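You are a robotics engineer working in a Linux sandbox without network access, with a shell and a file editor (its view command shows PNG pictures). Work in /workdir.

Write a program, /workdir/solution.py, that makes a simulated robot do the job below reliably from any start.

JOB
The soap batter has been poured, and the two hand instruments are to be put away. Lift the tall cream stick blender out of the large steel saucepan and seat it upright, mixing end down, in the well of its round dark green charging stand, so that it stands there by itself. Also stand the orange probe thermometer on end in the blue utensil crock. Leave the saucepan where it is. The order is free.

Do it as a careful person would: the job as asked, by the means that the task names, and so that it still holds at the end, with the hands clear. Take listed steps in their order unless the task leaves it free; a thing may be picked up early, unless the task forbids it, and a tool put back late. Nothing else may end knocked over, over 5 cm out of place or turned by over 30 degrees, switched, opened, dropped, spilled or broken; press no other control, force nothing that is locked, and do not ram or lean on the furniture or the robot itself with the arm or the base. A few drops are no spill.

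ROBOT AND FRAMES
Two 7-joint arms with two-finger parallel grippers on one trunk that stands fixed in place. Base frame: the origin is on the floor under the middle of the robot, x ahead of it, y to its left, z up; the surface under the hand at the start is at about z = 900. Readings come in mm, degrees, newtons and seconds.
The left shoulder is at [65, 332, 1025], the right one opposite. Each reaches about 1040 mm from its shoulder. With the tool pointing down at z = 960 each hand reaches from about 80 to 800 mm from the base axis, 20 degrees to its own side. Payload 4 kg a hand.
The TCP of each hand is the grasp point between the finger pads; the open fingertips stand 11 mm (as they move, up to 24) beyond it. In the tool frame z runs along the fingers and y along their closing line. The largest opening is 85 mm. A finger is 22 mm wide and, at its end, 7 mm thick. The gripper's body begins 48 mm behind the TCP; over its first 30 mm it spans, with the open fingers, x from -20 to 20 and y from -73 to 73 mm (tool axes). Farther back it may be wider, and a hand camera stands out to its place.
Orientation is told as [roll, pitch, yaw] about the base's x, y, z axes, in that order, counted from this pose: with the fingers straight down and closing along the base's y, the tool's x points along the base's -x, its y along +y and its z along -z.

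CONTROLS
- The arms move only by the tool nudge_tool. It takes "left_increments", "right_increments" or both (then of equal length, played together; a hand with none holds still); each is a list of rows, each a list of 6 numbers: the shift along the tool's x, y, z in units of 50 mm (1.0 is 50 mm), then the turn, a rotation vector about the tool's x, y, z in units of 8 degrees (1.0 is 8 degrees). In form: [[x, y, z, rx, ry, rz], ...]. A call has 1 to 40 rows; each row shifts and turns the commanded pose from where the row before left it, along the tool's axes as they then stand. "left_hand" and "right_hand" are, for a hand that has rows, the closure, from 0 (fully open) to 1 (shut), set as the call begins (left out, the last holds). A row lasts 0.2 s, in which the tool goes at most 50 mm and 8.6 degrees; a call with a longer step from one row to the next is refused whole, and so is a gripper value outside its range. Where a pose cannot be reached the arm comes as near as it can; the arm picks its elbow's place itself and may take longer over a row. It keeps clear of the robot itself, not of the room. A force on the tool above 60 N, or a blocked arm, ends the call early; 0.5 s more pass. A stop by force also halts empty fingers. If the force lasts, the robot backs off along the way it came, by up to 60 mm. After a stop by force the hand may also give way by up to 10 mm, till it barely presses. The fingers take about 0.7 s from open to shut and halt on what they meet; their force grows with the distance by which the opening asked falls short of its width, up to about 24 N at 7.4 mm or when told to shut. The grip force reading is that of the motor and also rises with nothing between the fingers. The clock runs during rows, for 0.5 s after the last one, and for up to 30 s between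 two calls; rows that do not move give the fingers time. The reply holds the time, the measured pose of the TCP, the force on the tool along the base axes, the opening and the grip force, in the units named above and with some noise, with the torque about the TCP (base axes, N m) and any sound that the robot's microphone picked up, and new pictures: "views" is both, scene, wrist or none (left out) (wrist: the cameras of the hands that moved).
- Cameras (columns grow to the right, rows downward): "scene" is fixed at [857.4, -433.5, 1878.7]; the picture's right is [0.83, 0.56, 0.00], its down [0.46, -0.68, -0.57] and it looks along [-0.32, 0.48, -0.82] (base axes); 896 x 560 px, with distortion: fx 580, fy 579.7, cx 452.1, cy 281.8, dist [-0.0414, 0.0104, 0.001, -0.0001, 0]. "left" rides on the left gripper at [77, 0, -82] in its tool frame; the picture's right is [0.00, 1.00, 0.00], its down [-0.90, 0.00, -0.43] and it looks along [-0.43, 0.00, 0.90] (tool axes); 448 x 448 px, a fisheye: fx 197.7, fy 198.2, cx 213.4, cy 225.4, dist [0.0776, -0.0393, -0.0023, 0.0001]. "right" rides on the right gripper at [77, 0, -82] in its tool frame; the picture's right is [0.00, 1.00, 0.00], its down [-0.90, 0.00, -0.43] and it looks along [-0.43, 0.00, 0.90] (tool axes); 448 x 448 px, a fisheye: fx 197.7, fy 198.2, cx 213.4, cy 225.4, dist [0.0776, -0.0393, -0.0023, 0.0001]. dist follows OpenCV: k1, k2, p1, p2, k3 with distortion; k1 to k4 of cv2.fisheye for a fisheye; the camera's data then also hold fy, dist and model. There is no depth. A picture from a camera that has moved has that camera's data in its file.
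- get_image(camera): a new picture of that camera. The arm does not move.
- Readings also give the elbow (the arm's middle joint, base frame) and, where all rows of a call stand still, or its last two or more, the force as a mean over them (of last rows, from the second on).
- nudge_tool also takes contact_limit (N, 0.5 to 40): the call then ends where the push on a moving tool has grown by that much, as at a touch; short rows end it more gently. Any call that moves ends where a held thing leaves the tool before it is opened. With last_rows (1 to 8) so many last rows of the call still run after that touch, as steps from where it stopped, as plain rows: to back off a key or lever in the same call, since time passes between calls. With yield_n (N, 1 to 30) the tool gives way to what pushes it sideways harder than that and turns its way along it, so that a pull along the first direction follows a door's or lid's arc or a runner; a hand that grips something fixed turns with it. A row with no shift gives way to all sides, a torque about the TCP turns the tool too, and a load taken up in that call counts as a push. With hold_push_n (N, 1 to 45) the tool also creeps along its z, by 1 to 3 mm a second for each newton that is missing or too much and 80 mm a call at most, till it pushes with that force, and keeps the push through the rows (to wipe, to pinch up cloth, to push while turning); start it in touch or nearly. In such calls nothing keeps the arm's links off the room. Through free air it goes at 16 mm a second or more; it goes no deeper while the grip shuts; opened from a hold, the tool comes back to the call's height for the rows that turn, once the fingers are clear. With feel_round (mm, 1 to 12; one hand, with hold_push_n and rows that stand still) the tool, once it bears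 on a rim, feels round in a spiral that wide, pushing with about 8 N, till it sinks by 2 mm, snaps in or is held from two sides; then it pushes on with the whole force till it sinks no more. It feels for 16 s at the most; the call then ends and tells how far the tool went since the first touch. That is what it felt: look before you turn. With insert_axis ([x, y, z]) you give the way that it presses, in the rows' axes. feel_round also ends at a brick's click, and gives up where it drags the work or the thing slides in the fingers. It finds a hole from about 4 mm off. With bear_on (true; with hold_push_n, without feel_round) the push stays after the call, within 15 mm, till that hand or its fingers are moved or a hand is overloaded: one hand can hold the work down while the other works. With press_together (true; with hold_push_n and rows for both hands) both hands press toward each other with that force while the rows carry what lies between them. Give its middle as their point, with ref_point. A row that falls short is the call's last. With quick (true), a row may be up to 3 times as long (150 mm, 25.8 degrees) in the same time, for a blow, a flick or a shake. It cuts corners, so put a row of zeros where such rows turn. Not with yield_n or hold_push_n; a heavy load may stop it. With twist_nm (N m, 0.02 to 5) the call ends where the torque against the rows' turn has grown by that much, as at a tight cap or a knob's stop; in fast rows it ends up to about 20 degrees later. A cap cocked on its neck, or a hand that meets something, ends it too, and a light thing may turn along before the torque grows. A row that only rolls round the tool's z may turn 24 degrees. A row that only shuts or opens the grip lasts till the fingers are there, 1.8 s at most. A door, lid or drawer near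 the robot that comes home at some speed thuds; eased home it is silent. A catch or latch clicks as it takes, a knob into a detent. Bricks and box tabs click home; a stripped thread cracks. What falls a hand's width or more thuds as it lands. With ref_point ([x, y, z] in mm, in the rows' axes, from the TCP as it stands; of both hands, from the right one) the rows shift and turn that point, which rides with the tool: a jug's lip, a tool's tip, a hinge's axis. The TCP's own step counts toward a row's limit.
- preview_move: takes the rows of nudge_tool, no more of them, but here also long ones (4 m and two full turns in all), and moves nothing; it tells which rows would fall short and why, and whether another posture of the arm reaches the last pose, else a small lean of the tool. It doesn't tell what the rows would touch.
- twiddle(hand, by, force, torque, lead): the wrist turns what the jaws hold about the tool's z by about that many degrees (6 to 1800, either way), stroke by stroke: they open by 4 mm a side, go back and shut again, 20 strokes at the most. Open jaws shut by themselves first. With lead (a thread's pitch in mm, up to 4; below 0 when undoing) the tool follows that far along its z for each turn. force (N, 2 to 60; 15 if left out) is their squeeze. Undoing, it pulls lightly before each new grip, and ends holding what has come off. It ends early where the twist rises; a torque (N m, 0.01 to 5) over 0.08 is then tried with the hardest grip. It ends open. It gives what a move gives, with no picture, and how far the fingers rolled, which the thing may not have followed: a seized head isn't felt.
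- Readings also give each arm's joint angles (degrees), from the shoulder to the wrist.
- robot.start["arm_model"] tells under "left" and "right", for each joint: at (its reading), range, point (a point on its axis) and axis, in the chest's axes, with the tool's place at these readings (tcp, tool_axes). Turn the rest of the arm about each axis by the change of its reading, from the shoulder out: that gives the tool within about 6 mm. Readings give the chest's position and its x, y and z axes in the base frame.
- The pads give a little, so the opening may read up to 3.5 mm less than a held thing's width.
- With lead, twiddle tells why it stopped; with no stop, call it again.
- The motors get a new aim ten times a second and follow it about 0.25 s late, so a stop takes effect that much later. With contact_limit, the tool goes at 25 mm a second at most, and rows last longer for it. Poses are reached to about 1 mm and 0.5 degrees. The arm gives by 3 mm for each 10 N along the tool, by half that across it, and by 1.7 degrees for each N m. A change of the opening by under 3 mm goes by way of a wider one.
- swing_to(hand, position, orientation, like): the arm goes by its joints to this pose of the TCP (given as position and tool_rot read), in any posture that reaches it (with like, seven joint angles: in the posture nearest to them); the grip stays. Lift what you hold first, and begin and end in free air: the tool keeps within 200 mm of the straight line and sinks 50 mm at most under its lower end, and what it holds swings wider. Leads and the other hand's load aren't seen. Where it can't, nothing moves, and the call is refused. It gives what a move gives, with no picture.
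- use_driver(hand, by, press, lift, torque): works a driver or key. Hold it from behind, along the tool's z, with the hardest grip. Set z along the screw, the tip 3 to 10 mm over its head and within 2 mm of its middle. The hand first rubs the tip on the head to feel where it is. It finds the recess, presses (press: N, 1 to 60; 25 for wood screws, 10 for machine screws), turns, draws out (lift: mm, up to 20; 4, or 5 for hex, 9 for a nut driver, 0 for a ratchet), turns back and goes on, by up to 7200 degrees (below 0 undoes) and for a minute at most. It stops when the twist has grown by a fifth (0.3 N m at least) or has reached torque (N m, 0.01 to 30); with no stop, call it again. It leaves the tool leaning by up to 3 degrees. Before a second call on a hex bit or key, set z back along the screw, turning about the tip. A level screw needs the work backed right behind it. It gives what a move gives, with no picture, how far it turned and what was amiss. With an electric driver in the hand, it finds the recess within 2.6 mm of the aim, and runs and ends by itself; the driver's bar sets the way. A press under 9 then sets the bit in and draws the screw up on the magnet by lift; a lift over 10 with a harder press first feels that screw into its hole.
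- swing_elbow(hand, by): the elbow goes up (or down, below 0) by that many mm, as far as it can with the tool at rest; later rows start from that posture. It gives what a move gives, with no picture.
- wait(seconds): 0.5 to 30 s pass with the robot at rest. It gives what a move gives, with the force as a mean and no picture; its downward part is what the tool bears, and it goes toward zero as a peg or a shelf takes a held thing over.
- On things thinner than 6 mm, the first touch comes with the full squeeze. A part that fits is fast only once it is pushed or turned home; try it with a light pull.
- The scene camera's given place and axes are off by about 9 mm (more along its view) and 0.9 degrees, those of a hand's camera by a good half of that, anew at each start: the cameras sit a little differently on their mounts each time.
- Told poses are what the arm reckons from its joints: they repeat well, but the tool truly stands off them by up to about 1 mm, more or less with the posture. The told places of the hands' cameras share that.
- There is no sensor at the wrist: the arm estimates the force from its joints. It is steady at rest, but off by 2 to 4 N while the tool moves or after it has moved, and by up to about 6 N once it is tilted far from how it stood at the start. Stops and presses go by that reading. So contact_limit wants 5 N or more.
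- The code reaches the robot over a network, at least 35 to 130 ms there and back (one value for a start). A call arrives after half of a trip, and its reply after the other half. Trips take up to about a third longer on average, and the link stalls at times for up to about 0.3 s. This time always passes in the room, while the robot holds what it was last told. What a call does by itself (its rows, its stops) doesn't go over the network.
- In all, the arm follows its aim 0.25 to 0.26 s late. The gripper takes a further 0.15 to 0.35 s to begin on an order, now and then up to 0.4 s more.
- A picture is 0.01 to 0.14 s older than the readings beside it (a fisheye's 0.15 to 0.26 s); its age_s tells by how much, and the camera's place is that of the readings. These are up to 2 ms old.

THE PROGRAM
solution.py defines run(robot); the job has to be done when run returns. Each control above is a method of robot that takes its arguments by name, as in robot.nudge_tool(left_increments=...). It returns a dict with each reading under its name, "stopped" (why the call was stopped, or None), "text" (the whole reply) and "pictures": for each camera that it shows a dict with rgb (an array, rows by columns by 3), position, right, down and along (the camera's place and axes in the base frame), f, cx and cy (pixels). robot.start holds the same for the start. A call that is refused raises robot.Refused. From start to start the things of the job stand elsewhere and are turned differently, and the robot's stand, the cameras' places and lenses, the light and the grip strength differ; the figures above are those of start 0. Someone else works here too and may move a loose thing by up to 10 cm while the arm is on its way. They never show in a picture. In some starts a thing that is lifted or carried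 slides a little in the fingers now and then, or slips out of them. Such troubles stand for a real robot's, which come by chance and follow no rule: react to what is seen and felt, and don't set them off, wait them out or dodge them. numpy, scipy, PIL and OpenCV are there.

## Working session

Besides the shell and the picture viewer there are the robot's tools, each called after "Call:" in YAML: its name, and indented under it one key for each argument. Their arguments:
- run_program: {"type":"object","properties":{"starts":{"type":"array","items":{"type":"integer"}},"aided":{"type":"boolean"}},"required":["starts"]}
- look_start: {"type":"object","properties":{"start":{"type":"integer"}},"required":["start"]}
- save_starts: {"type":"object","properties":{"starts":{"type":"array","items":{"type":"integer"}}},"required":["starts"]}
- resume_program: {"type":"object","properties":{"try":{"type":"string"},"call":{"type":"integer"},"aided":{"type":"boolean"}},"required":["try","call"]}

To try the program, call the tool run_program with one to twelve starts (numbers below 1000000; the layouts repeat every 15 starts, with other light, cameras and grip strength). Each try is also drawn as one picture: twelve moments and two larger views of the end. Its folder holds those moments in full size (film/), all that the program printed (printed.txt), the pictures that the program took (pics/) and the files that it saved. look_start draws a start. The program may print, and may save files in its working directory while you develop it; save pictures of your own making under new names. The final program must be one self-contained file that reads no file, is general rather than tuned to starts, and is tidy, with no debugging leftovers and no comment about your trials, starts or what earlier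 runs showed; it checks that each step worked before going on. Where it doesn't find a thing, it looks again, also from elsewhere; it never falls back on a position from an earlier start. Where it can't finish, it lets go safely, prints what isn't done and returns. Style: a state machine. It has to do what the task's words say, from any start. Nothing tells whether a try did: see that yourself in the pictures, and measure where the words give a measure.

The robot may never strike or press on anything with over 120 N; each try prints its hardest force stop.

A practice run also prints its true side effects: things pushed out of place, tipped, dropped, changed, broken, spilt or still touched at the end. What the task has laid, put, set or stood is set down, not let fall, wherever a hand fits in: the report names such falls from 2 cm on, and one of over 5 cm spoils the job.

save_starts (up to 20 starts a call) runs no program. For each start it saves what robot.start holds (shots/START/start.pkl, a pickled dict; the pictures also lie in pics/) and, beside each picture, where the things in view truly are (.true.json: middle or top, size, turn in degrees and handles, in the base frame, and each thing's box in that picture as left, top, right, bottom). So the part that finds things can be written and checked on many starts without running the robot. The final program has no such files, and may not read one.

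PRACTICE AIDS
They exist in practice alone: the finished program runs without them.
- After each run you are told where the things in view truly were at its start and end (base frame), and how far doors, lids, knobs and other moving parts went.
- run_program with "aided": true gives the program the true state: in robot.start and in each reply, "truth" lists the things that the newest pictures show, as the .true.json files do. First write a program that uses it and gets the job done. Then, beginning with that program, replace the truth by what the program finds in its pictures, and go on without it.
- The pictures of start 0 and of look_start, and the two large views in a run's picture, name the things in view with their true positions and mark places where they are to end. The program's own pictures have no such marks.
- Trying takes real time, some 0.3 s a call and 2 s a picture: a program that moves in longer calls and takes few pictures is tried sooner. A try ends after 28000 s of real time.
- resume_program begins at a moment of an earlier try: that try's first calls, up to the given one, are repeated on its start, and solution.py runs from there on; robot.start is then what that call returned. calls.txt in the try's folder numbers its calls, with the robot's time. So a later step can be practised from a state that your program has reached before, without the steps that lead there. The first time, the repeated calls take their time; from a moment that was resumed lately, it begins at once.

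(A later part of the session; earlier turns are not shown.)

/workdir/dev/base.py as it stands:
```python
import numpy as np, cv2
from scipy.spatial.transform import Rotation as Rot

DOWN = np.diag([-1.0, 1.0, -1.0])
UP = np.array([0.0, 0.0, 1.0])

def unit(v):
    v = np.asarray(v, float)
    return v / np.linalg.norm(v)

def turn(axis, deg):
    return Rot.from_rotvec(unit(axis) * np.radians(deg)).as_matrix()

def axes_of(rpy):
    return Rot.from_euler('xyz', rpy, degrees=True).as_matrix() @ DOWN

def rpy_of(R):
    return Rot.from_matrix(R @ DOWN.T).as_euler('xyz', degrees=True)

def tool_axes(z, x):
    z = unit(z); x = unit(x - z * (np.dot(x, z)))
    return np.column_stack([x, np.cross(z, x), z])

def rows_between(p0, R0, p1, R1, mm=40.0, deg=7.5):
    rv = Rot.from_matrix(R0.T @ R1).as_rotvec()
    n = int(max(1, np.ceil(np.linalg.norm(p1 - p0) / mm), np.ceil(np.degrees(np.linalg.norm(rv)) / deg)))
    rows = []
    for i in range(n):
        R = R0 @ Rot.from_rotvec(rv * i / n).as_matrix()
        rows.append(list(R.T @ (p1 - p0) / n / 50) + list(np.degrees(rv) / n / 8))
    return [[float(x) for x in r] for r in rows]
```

View /workdir/runs/002_start0/film.png

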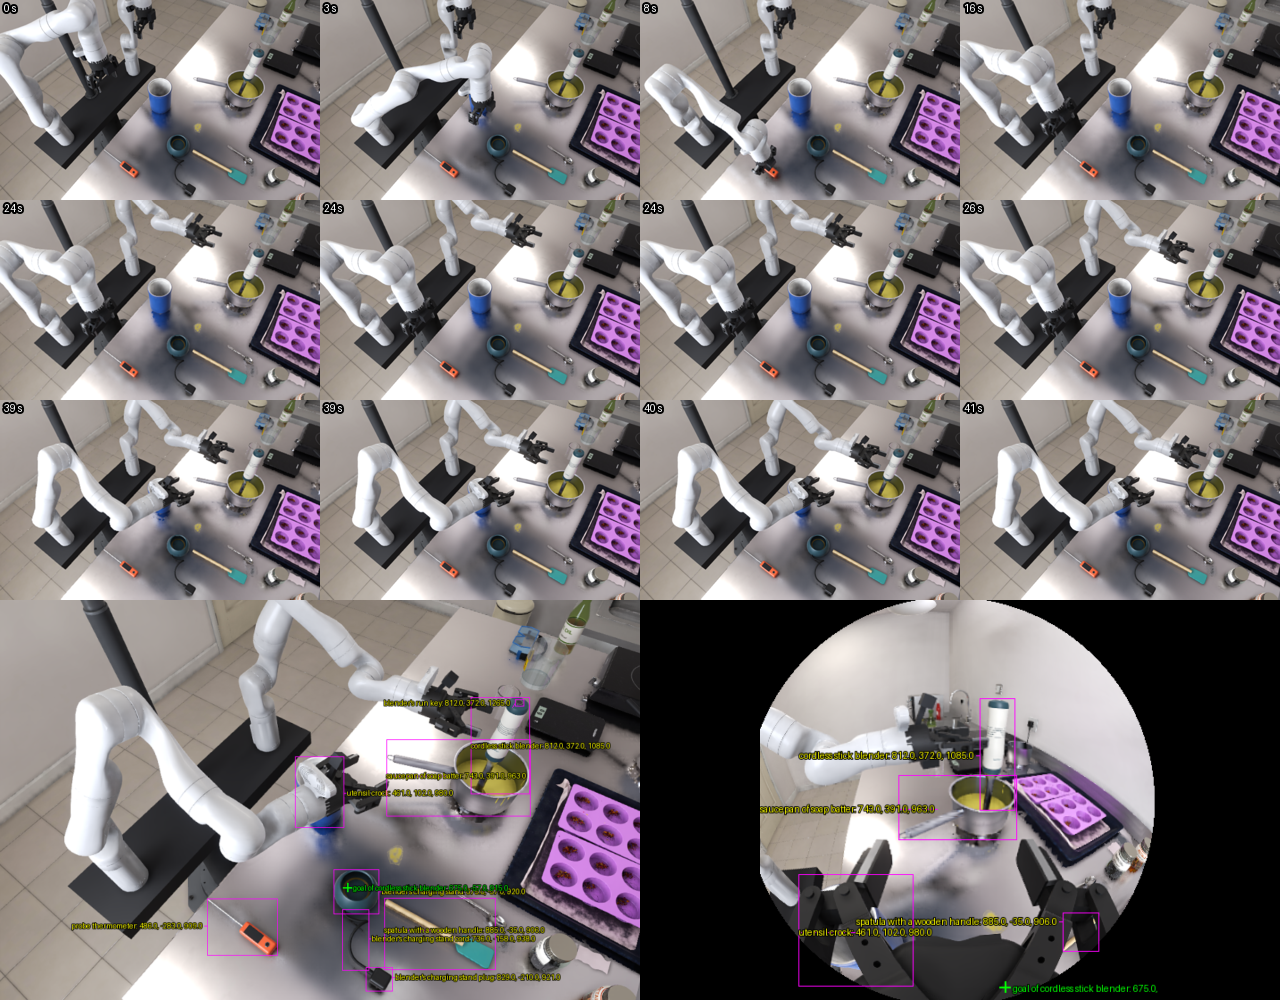

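```bash
cd /workdir; cat > dev/mont.py <<'EOF'
import sys, glob
from PIL import Image, ImageDraw
out, cols, size = sys.argv[1], int(sys.argv[2]), int(sys.argv[3])
fs = sys.argv[4:]
rows = (len(fs) + cols - 1) // cols
I0 = Image.open(fs[0]); h = int(size * I0.height / I0.width)
im = Image.new('RGB', (cols * size, rows * h))
for i, f in enumerate(fs):
    I = Image.open(f).convert('RGB'); s = min(size / I.width, h / I.height)
    I = I.resize((int(I.width * s), int(I.height * s)), Image.LANCZOS)
    ImageDraw.Draw(I).text((2, 2), f[-38:], fill=(255, 255, 0))
    im.paste(I, ((i % cols) * size, (i // cols) * h))
im.save(out)
EOF
cd runs/002_start0/pics; python3 /workdir/dev/mont.py /workdir/pics/a.png 3 600 002_right.png 004_right.png 006_right.png 008_right.png 013_right.png 019_left.png 022_left.png 028_left.png 029_right.png; sed "s/'truth'.*//" ../printed.txt | cut -c1-400 | grep -E "^(time|left_pos|left_tool|left_joint|want|left joints|right joints|right_joint|REF)" | tail -42
```

```text
left_joint angles: [64.3, -6.7, 34.4, 73.6, 4.0, 111.8, 151.5]
right_joint angles: [1.0, 24.5, -8.3, 56.3, 3.5, 99.4, 171.7]
right joints allow a turn about the tool's z of: [360.0, -10.0]
want [np.float64(541.0), np.float64(-283.0), 1150] [0. 0. 0.]
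time: 13.1
left_position: [299.1, 227.8, 1251.0]
left_tool_rot: [-0.1, 0.0, -0.1]
left_joint angles: [64.3, -6.6, 34.5, 73.6, 4.0, 111.9, 151.5]
right_joint angles: [40.6, 41.8, -0.7, 20.6, 0.9, 117.3, 139.4]
right joints allow a turn about the tool's z of: [320.0, -40.0]
want [np.float64(481.0), np.float64(72.0), 1180] [0. 0. 0.]
time: 15.6
left_position: [299.1, 227.8, 1251.1]
left_tool_rot: [-0.1, 0.0, -0.1]
left_joint angles: [64.3, -6.7, 34.5, 73.6, 4.0, 111.9, 151.5]
right_joint angles: [11.3, 12.7, 0.0, 63.8, 0.0, 103.6, 168.8]
right joints allow a turn about the tool's z of: [360.0, -10.0]
want [450, -250, 1200] [0. 0. 0.]
time: 24.1
left_position: [612.4, 361.6, 1250.6]
left_tool_rot: [-31.8, 89.8, 151.0]
left_joint angles: [4.3, -0.7, 8.3, 128.8, 2.0, -37.9, -1.3]
right_joint angles: [11.4, 12.7, 0.0, 63.7, 0.1, 103.7, 168.7]
time: 25.9
left_position: [692.2, 366.2, 1184.6]
left_tool_rot: [105.1, 89.8, -71.6]
left_joint angles: [3.4, 17.1, 8.4, 123.6, 1.7, -50.7, -3.9]
right_joint angles: [11.4, 12.7, 0.0, 63.7, 0.1, 103.6, 168.7]
left joints allow a turn about the tool's z of: [350.0, -350.0]
want [np.float64(692.1716711446945), np.float64(365.5834897533973), 1185] [176.93488024  90.           0.        ]
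time: 38.6
left_position: [691.9, 365.8, 1184.5]
left_tool_rot: [96.3, 89.8, -80.4]
left_joint angles: [3.4, 17.0, 8.4, 123.7, 1.7, -50.6, -3.8]
right_joint angles: [39.0, 30.9, 40.1, 89.8, 74.6, -75.3, -68.6]
time: 40.3
left_position: [752.6, 369.0, 1184.9]
left_tool_rot: [-166.2, 90.0, 17.1]
left_joint angles: [2.9, 23.3, 8.3, 113.1, 2.1, -46.4, -4.7]
right_joint angles: [38.9, 30.9, 40.1, 89.8, 74.6, -75.3, -68.6]
left joints allow a turn about the tool's z of: [350.0, -350.0]
want [np.float64(752.0858355723473), np.float64(368.79174487669866), 1185] [176.93488024  90.           0.        ]
```

View /workdir/pics/a.png

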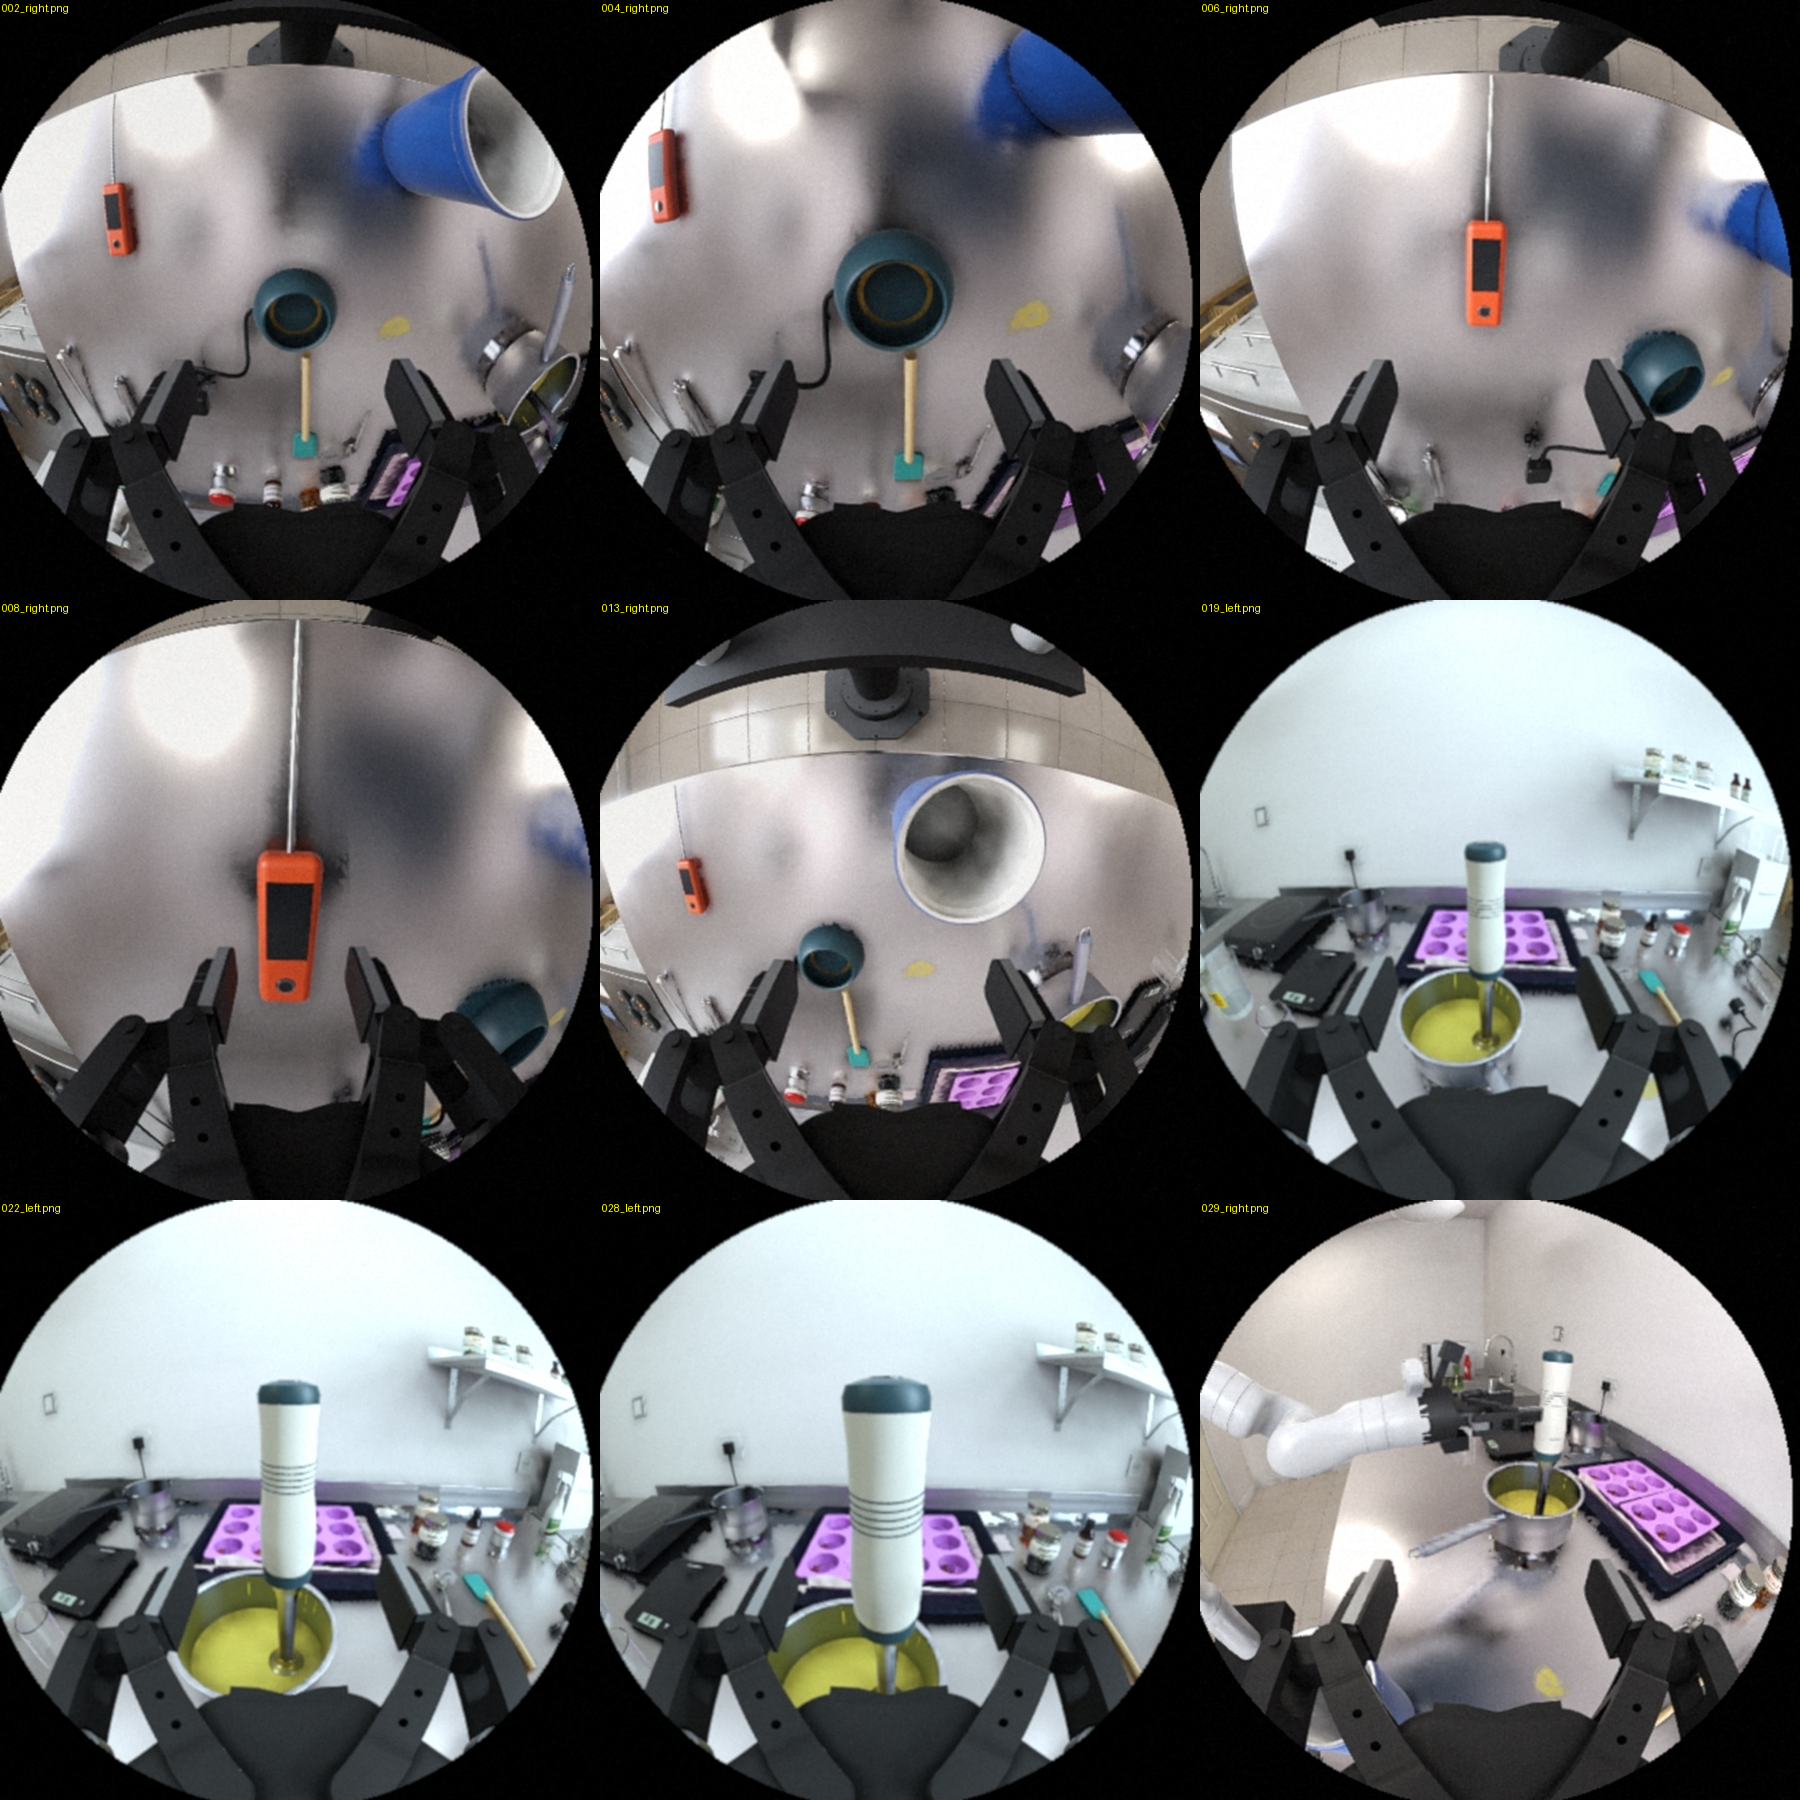

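```bash
cd /workdir; cat > dev/cam.py <<'EOF'
import json, numpy as np, cv2
from PIL import Image

def load(path):
    d = json.load(open(path.replace('.png', '.json')))
    d['rgb'] = np.array(Image.open(path).convert('RGB'))
    return d

def project(c, P):
    P = np.asarray(P, float)
    A = np.array([c['right'], c['down'], c['along']])
    q = (P - np.array(c['position'])) @ A.T
    k = c['dist']
    if c['model'] == 'fisheye':
        r = np.hypot(q[..., 0], q[..., 1]) + 1e-9
        t = np.arctan2(r, q[..., 2]); t2 = t * t
        s = t * (1 + t2 * (k[0] + t2 * (k[1] + t2 * (k[2] + t2 * k[3])))) / r
        x, y = q[..., 0] * s, q[..., 1] * s
    else:
        a, b = q[..., 0] / q[..., 2], q[..., 1] / q[..., 2]; r2 = a * a + b * b
        s = 1 + r2 * (k[0] + r2 * (k[1] + r2 * k[4]))
        x = a * s + 2 * k[2] * a * b + k[3] * (r2 + 2 * a * a)
        y = b * s + k[2] * (r2 + 2 * b * b) + 2 * k[3] * a * b
    return np.stack([c['f'] * x + c['cx'], c['fy'] * y + c['cy']], -1)

def plane(c, O, U, V, us, vs):
    P = np.array(O) + us[None, :, None] * np.array(U) + vs[:, None, None] * np.array(V)
    p = project(c, P).astype(np.float32)
    return cv2.remap(c['rgb'], p[..., 0], p[..., 1], cv2.INTER_CUBIC)
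EOF
cat > dev/m1.py <<'EOF'
from cam import *
R='/workdir/runs/002_start0/pics/'
ims=[]
for f in ['019_left','022_left','028_left','029_right']:
    c=load(R+f+'.png'); b=np.array([812,372,0.]); d=b-np.array(c['position']); d[2]=0; d/=np.linalg.norm(d)
    u=np.array([d[1],-d[0],0])
    im=plane(c,b,u,[0,0,1],np.arange(-60,60,1/3),np.arange(1290,890,-1/3)).copy()
    for z in range(900,1290,20):
        y=int((1290-z)*3); cv2.line(im,(0,y),(30,y),(255,0,0)); cv2.putText(im,str(z),(30,y+4),0,0.4,(255,0,0))
    for x in range(-40,41,10):
        for z in range(900,1290,20): cv2.circle(im,((x+60)*3,(1290-z)*3),1,(255,0,0),-1)
    ims.append(im)
Image.fromarray(np.hstack(ims)).save('/workdir/pics/a.png')
ims=[]
for f,O in [('004_right',[675,-57,940]),('004_right',[675,-57,915]),('002_right',[675,-57,940]),('013_right',[461,102,1060]),('008_right',[541,-285,915]),('006_right',[541,-285,915])]:
    c=load(R+f+'.png')
    im=plane(c,O,[0,1,0],[1,0,0],np.arange(-75,75,1/4),np.arange(-75,75,1/4)).copy()
    im=(255*(im/255.)**0.6).astype(np.uint8)
    for x in range(-70,71,10):
        for y in range(-70,71,10): cv2.circle(im,((x+75)*4,(y+75)*4),1 if x or y else 3,(255,0,0),-1)
    ims.append(im)
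Image.fromarray(np.vstack([np.hstack(ims[:3]),np.hstack(ims[3:])])).save('/workdir/pics/b.png')
EOF
cd dev; python3 m1.py
```

```text
(no output)
```

View /workdir/pics/a.png

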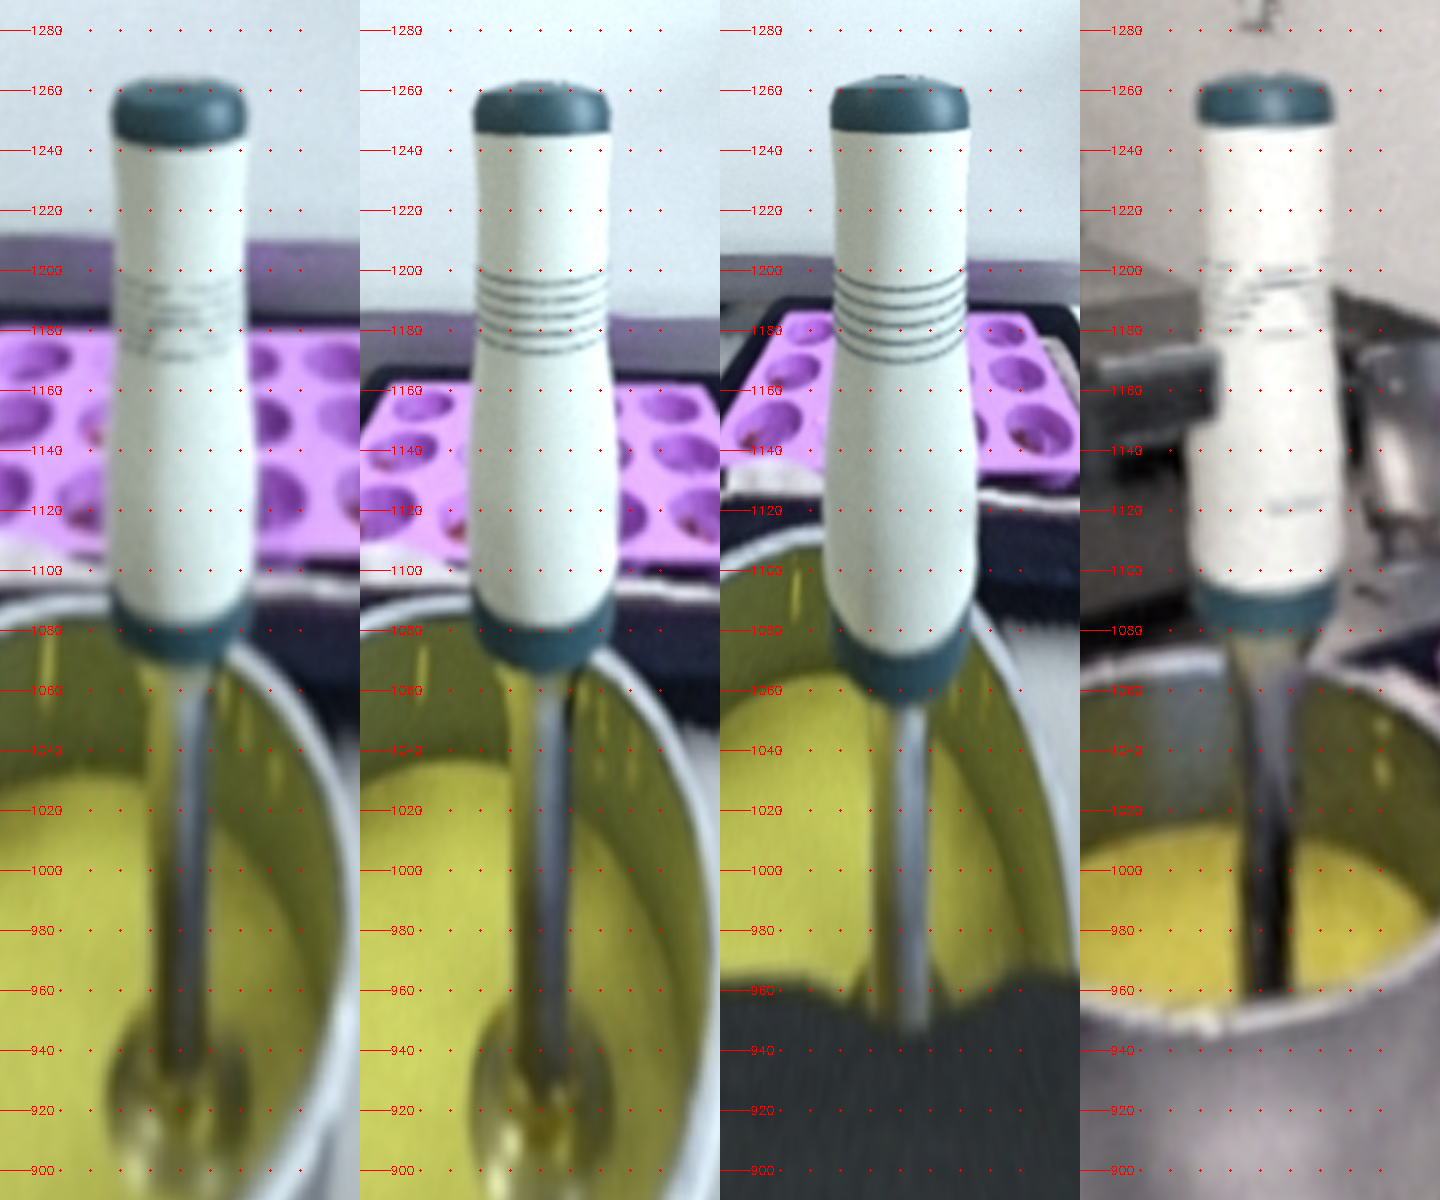

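View /workdir/pics/b.png

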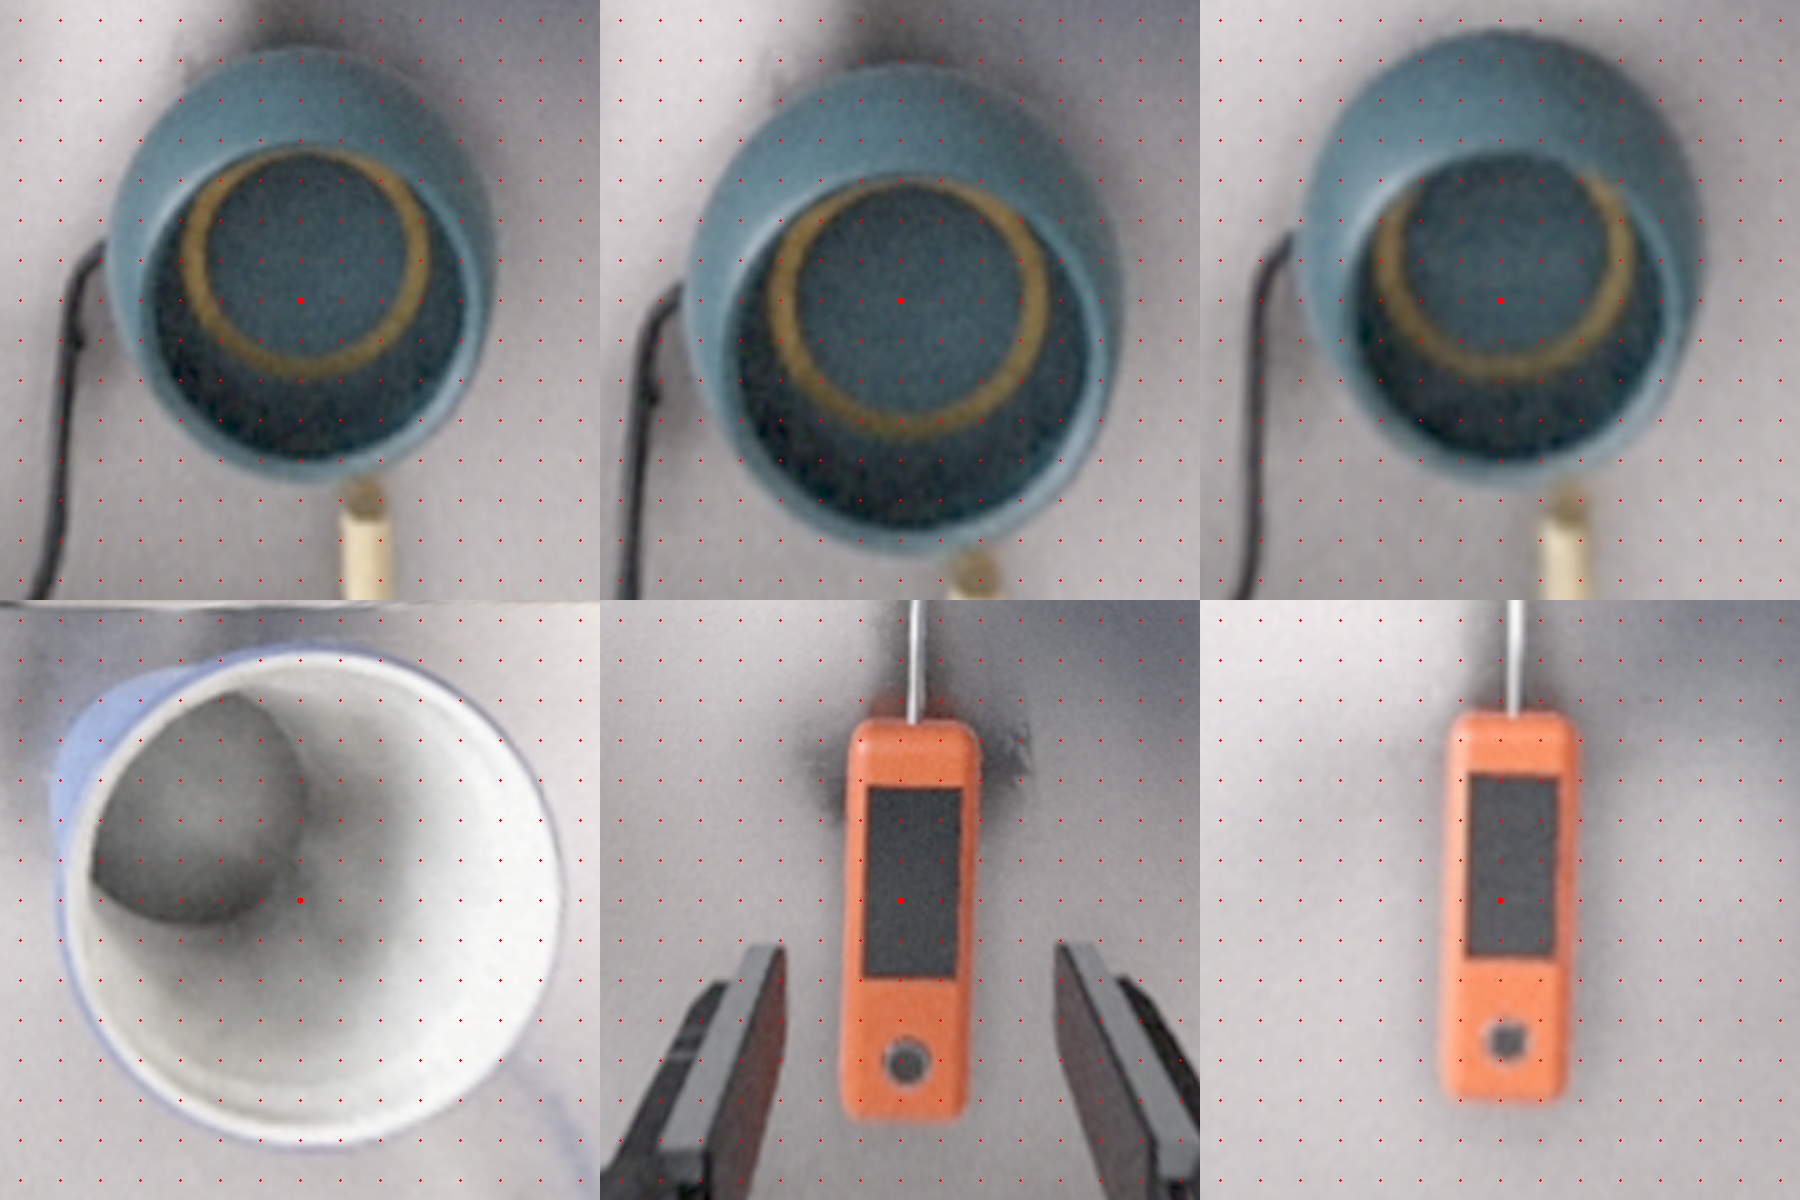

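```bash
cd /workdir; cat dev/base.py > solution.py; cat >> solution.py <<'EOF'

def run(robot):
    import json
    st = {'r': robot.start}
    def pose(h):
        return np.array(st['r'][h + '_position']), axes_of(st['r'][h + '_tool_rot'])
    def go(h, p, R, **kw):
        rows = rows_between(*pose(h), np.array(p, float), R)
        st['r'] = r = robot.nudge_tool(**{h + '_increments': rows}, **kw)
        print(r['time'], r[h + '_position'], r[h + '_tool_rot'], r[h + '_joint angles'], r[h + '_opening'], [l for l in r['text'].split('\n') if 'reach' in l])
    def swing(h, p, R, like=None):
        kw = {} if like is None else {'like': like}
        try:
            st['r'] = r = robot.swing_to(hand=h, position=[float(x) for x in p], orientation=[float(x) for x in rpy_of(R)], **kw)
            print(r['text'])
        except robot.Refused as e:
            print('REFUSED', e)
    log = []
    def shot():
        st['r'] = robot.wait(seconds=0.5)
        robot.get_image(camera='right')
        p, R = pose('left'); log.append([p.tolist(), R.tolist(), st['r']['left_opening']])
    go('right', [350, -330, 1250], DOWN)
    swing('left', [600, 300, 1350], tool_axes([1, 0, 0], UP), like=[0, 0, 0, 90, 0, 0, 0])
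    swing('right', [500, 40, 1273], tool_axes([0, 1, 0], UP), like=[40, 0, 0, 90, 0, 0, 0])
    shot()
    R = tool_axes([1, 0, 0], [0, 1, 0])
    go('left', [600, 300, 1350], R); shot()
    for c in (0.35, 0.62, 1.0):
        st['r'] = robot.nudge_tool(left_increments=[[0] * 6], left_hand=c); shot()
    json.dump(log, open('log.json', 'w'))
EOF
```

```text
(no output)
```

Call:
run_program:
  starts: [0]

```text
start 0: the program ran to its end; ended at 40 s after 17 calls; force stops 0; side effects: none; picture: runs/003_start0/film.png
truly, at the start (base frame, mm): cordless stick blender middle [812.0, 372.0, 1085.0], turned -7.0 degrees; blender's charging stand middle [675.0, -57.0, 920.0], turned -90.0 degrees; probe thermometer middle [486.0, -283.0, 909.0], turned -2.0 degrees; utensil crock middle [461.0, 102.0, 980.0], turned 175.0 degrees; saucepan of soap batter middle [743.0, 391.0, 963.0], turned -7.0 degrees; thermometer's on/off key middle [575.0, -286.0, 917.0], slid to -0.0 (shut 0.0, open 2.0)
truly, at the end (base frame, mm): cordless stick blender middle [812.0, 372.0, 1085.0], turned -7.0 degrees; blender's charging stand middle [675.0, -57.0, 920.0], turned -90.0 degrees; probe thermometer middle [486.0, -283.0, 909.0], turned -2.0 degrees; utensil crock middle [461.0, 102.0, 980.0], turned 175.0 degrees; saucepan of soap batter middle [743.0, 391.0, 963.0], turned -7.0 degrees; blender's run key middle [812.0, 372.0, 1265.0], slid to -0.0 (shut 0.0, open 2.0)
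truly, parts that move: thermometer's on/off key slides from 0 (shut) to 2 (open) mm: -0 at the start, -0 to -0 on the way, -0 at the end; blender's run key slides from 0 (shut) to 2 (open) mm: -0 at the start, -0 to -0 on the way, -0 at the end
5.2 [350.1, -330.1, 1250.2] [0.0, 0.0, 0.2] [-65.6, 22.2, -105.8, 67.6, 24.0, 116.6, 150.2] 85.2 []
solution.py:55: UserWarning: Gimbal lock detected. Setting third angle to zero since it is not possible to uniquely determine all angles.
  swing('left', [600, 300, 1350], tool_axes([1, 0, 0], UP), like=[0, 0, 0, 90, 0, 0, 0])
time: 13.6
left_position: [600.4, 299.6, 1350.3]
left_tool_rot: [-60.3, 89.8, 119.9]
left_contact_force: [-3.3, -5.4, 1.0]
left_ft_torque: [0.02, 0.14, 0.64]
left_opening: 85.2
left_gripper_force: 0.1
left_joint angles: [-22.4, -9.8, -24.2, 115.2, -5.9, -16.0, 1.9]
left_elbow: [-11.0, 306.6, 1439.1]
right_position: [351.0, -329.3, 1250.4]
right_tool_rot: [0.0, 0.0, 0.2]
right_contact_force: [-0.8, 1.1, -0.1]
right_ft_torque: [-0.2, -0.08, -0.02]
right_opening: 85.2
right_gripper_force: 0.1
right_joint angles: [-65.3, 22.2, -105.5, 67.5, 24.0, 116.6, 150.2]
right_elbow: [111.9, -475.0, 1417.1]
chest position: [0.2, -0.0, 1024.8]
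chest axes: [[1.0, 0.0, 0.0], [0.0, 1.0, 0.0], [0.0, 0.0, 1.0]]
solution.py:56: UserWarning: Gimbal lock detected. Setting third angle to zero since it is not possible to uniquely determine all angles.
  swing('right', [500, 40, 1273], tool_axes([0, 1, 0], UP), like=[40, 0, 0, 90, 0, 0, 0])
time: 26.4
left_position: [600.0, 300.3, 1350.3]
left_tool_rot: [-61.5, 89.8, 118.6]
left_contact_force: [-3.0, -3.9, -0.1]
left_ft_torque: [0.05, -0.07, 0.43]
left_opening: 85.2
left_gripper_force: 0.1
left_joint angles: [-22.1, -9.9, -23.8, 115.3, -5.5, -16.0, 1.6]
left_elbow: [-11.0, 306.6, 1439.1]
right_position: [500.1, 39.5, 1272.8]
right_tool_rot: [148.1, 90.0, 58.1]
right_contact_force: [-3.9, -4.0, 1.1]
right_ft_torque: [-0.22, 0.21, -0.56]
right_opening: 85.2
right_gripper_force: 0.0
right_joint angles: [13.7, 22.7, 8.6, 93.9, 84.4, -86.3, -63.5]
right_elbow: [219.9, -296.9, 1412.8]
chest position: [0.2, -0.0, 1024.8]
chest axes: [[1.0, 0.0, 0.0], [0.0, 1.0, 0.0], [0.0, 0.0, 1.0]]
30.9 [599.8, 299.8, 1350.2] [90.0, 0.0, -90.1] [4.7, -9.4, -2.0, 116.0, -22.1, -17.8, -69.3] 85.2 []
```

Call:
save_starts:
  starts: [15,16,17,18,19,20,21,22,23,24,25,26,27,28,29,30,31,32,33,34]

```text
shots/15: start.pkl, pics/000_scene.true.json, pics/000_right.true.json, pics/000_left.true.json
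shots/16: start.pkl, pics/000_scene.true.json, pics/000_right.true.json, pics/000_left.true.json
shots/17: start.pkl, pics/000_scene.true.json, pics/000_right.true.json, pics/000_left.true.json
shots/18: start.pkl, pics/000_scene.true.json, pics/000_right.true.json, pics/000_left.true.json
shots/19: start.pkl, pics/000_scene.true.json, pics/000_right.true.json, pics/000_left.true.json
shots/20: start.pkl, pics/000_scene.true.json, pics/000_right.true.json, pics/000_left.true.json
shots/21: start.pkl, pics/000_scene.true.json, pics/000_right.true.json, pics/000_left.true.json
shots/22: start.pkl, pics/000_scene.true.json, pics/000_right.true.json, pics/000_left.true.json
shots/23: start.pkl, pics/000_scene.true.json, pics/000_right.true.json, pics/000_left.true.json
shots/24: start.pkl, pics/000_scene.true.json, pics/000_right.true.json, pics/000_left.true.json
shots/25: start.pkl, pics/000_scene.true.json, pics/000_right.true.json, pics/000_left.true.json
shots/26: start.pkl, pics/000_scene.true.json, pics/000_right.true.json, pics/000_left.true.json
shots/27: start.pkl, pics/000_scene.true.json, pics/000_right.true.json, pics/000_left.true.json
shots/28: start.pkl, pics/000_scene.true.json, pics/000_right.true.json, pics/000_left.true.json
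shots/29: start.pkl, pics/000_scene.true.json, pics/000_right.true.json, pics/000_left.true.json
shots/30: start.pkl, pics/000_scene.true.json, pics/000_right.true.json, pics/000_left.true.json
shots/31: start.pkl, pics/000_scene.true.json, pics/000_right.true.json, pics/000_left.true.json
shots/32: start.pkl, pics/000_scene.true.json, pics/000_right.true.json, pics/000_left.true.json
shots/33: start.pkl, pics/000_scene.true.json, pics/000_right.true.json, pics/000_left.true.json
shots/34: start.pkl, pics/000_scene.true.json, pics/000_right.true.json, pics/000_left.true.json
```

```bash
cd /workdir; ls runs/003_start0 runs/003_start0/pics; cat > dev/m2.py <<'EOF'
from cam import *
import glob
R='/workdir/runs/003_start0/'
log=json.load(open(R+'log.json'))
fs=sorted(glob.glob(R+'pics/*_right.png'))[1:]
ims=[]
for i,(f,(p,A,o)) in enumerate(zip(fs,log)):
    c=load(f); A=np.array(A)
    V=A[:,0] if i==0 else -A[:,1]
    us=np.arange(-260,40,1/3)
    im=plane(c,p,A[:,2],V,us,np.arange(130,-90,-1/3)).copy()
    im=(255*(im/255.)**0.7).astype(np.uint8)
    for z in range(-260,41,20):
        cv2.putText(im,str(z),((z+260)*3-10,650),0,0.4,(255,0,0))
        for x in range(-80,130,20): cv2.circle(im,((z+260)*3,(130-x)*3),3 if x==0 and z==0 else 1,(255,0,0),-1)
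    for x in range(-80,130,20): cv2.putText(im,str(x),(0,(130-x)*3),0,0.4,(255,0,0))
    cv2.putText(im,str(o),(60,20),0,0.6,(255,0,0))
    ims.append(im)
Image.fromarray(np.vstack([np.hstack(ims[:2]),np.hstack(ims[2:4])])).save('/workdir/pics/a.png')
EOF
cd dev; python3 m2.py; cd ..; python3 dev/mont.py pics/b.png 4 470 $(for s in $(seq 15 34); do echo shots/$s/pics/000_scene.png; done); python3 -c "
import json,pickle
for s in [0,15,30,1,16,31,9,24]:
    d=json.load(open(f'shots/{s}/pics/000_scene.true.json'))
    st=pickle.load(open(f'shots/{s}/start.pkl','rb'))
    print(s, st['left_position'],st['pictures']['scene']['position'],st['pictures']['scene']['f'],[t['centre'] for t in d['things'][:4]])
"
```

```text
runs/003_start0:
calls.txt
film
film.png
log.json
pics
printed.txt
solution.py

runs/003_start0/pics:
000_left.json
000_left.png
000_right.json
000_right.png
000_scene.json
000_scene.png
008_right.json
008_right.png
012_right.json
012_right.png
015_right.json
015_right.png
019_right.json
019_right.png
022_right.json
022_right.png
0 [299.1, 227.9, 1251.0] [ 857.4 -433.5 1878.7] 580.0 [[812.0, 372.0, 1085.0], [675.0, -57.0, 920.0], [486.0, -283.0, 909.0], [461.0, 102.0, 980.0]]
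15 [299.9, 228.2, 1250.6] [ 461.1 -635.5 1733.3] 473.9 [[812.0, 372.0, 1085.0], [675.0, -57.0, 920.0], [486.0, -283.0, 909.0], [461.0, 102.0, 980.0]]
30 [309.2, 214.4, 1250.9] [ 419.3 -578.9 1790.3] 451.1 [[812.0, 372.0, 1085.0], [675.0, -57.0, 920.0], [486.0, -283.0, 909.0], [461.0, 102.0, 980.0]]
1 [305.7, 579.0, 1250.8] [ 435.5 -669.7 1784.7] 528.6 [[800.0, 285.0, 1085.0], [775.0, -107.0, 920.0], [633.0, -284.0, 909.0], [549.0, -7.0, 980.0]]
16 [305.5, 579.5, 1250.9] [ 353.8 -912.  2025.5] 709.7 [[800.0, 285.0, 1085.0], [775.0, -107.0, 920.0], [633.0, -284.0, 909.0], [549.0, -7.0, 980.0]]
31 [304.8, 578.9, 1250.8] [ 866.5 -685.7 1755.3] 493.1 [[800.0, 285.0, 1085.0], [775.0, -107.0, 920.0], [633.0, -284.0, 909.0], [549.0, -7.0, 980.0]]
9 [323.0, 193.0, 1250.7] [ 234.2  794.7 1653.3] 707.5 [[798.0, 253.0, 1085.0], [725.0, -107.0, 920.0], [679.0, -360.0, 909.0], [515.0, 279.0, 980.0]]
24 [315.0, 205.9, 1280.7] [ 395.9 -744.3 1692.5] 503.5 [[798.0, 253.0, 1085.0], [725.0, -107.0, 920.0], [679.0, -360.0, 909.0], [515.0, 279.0, 980.0]]
```

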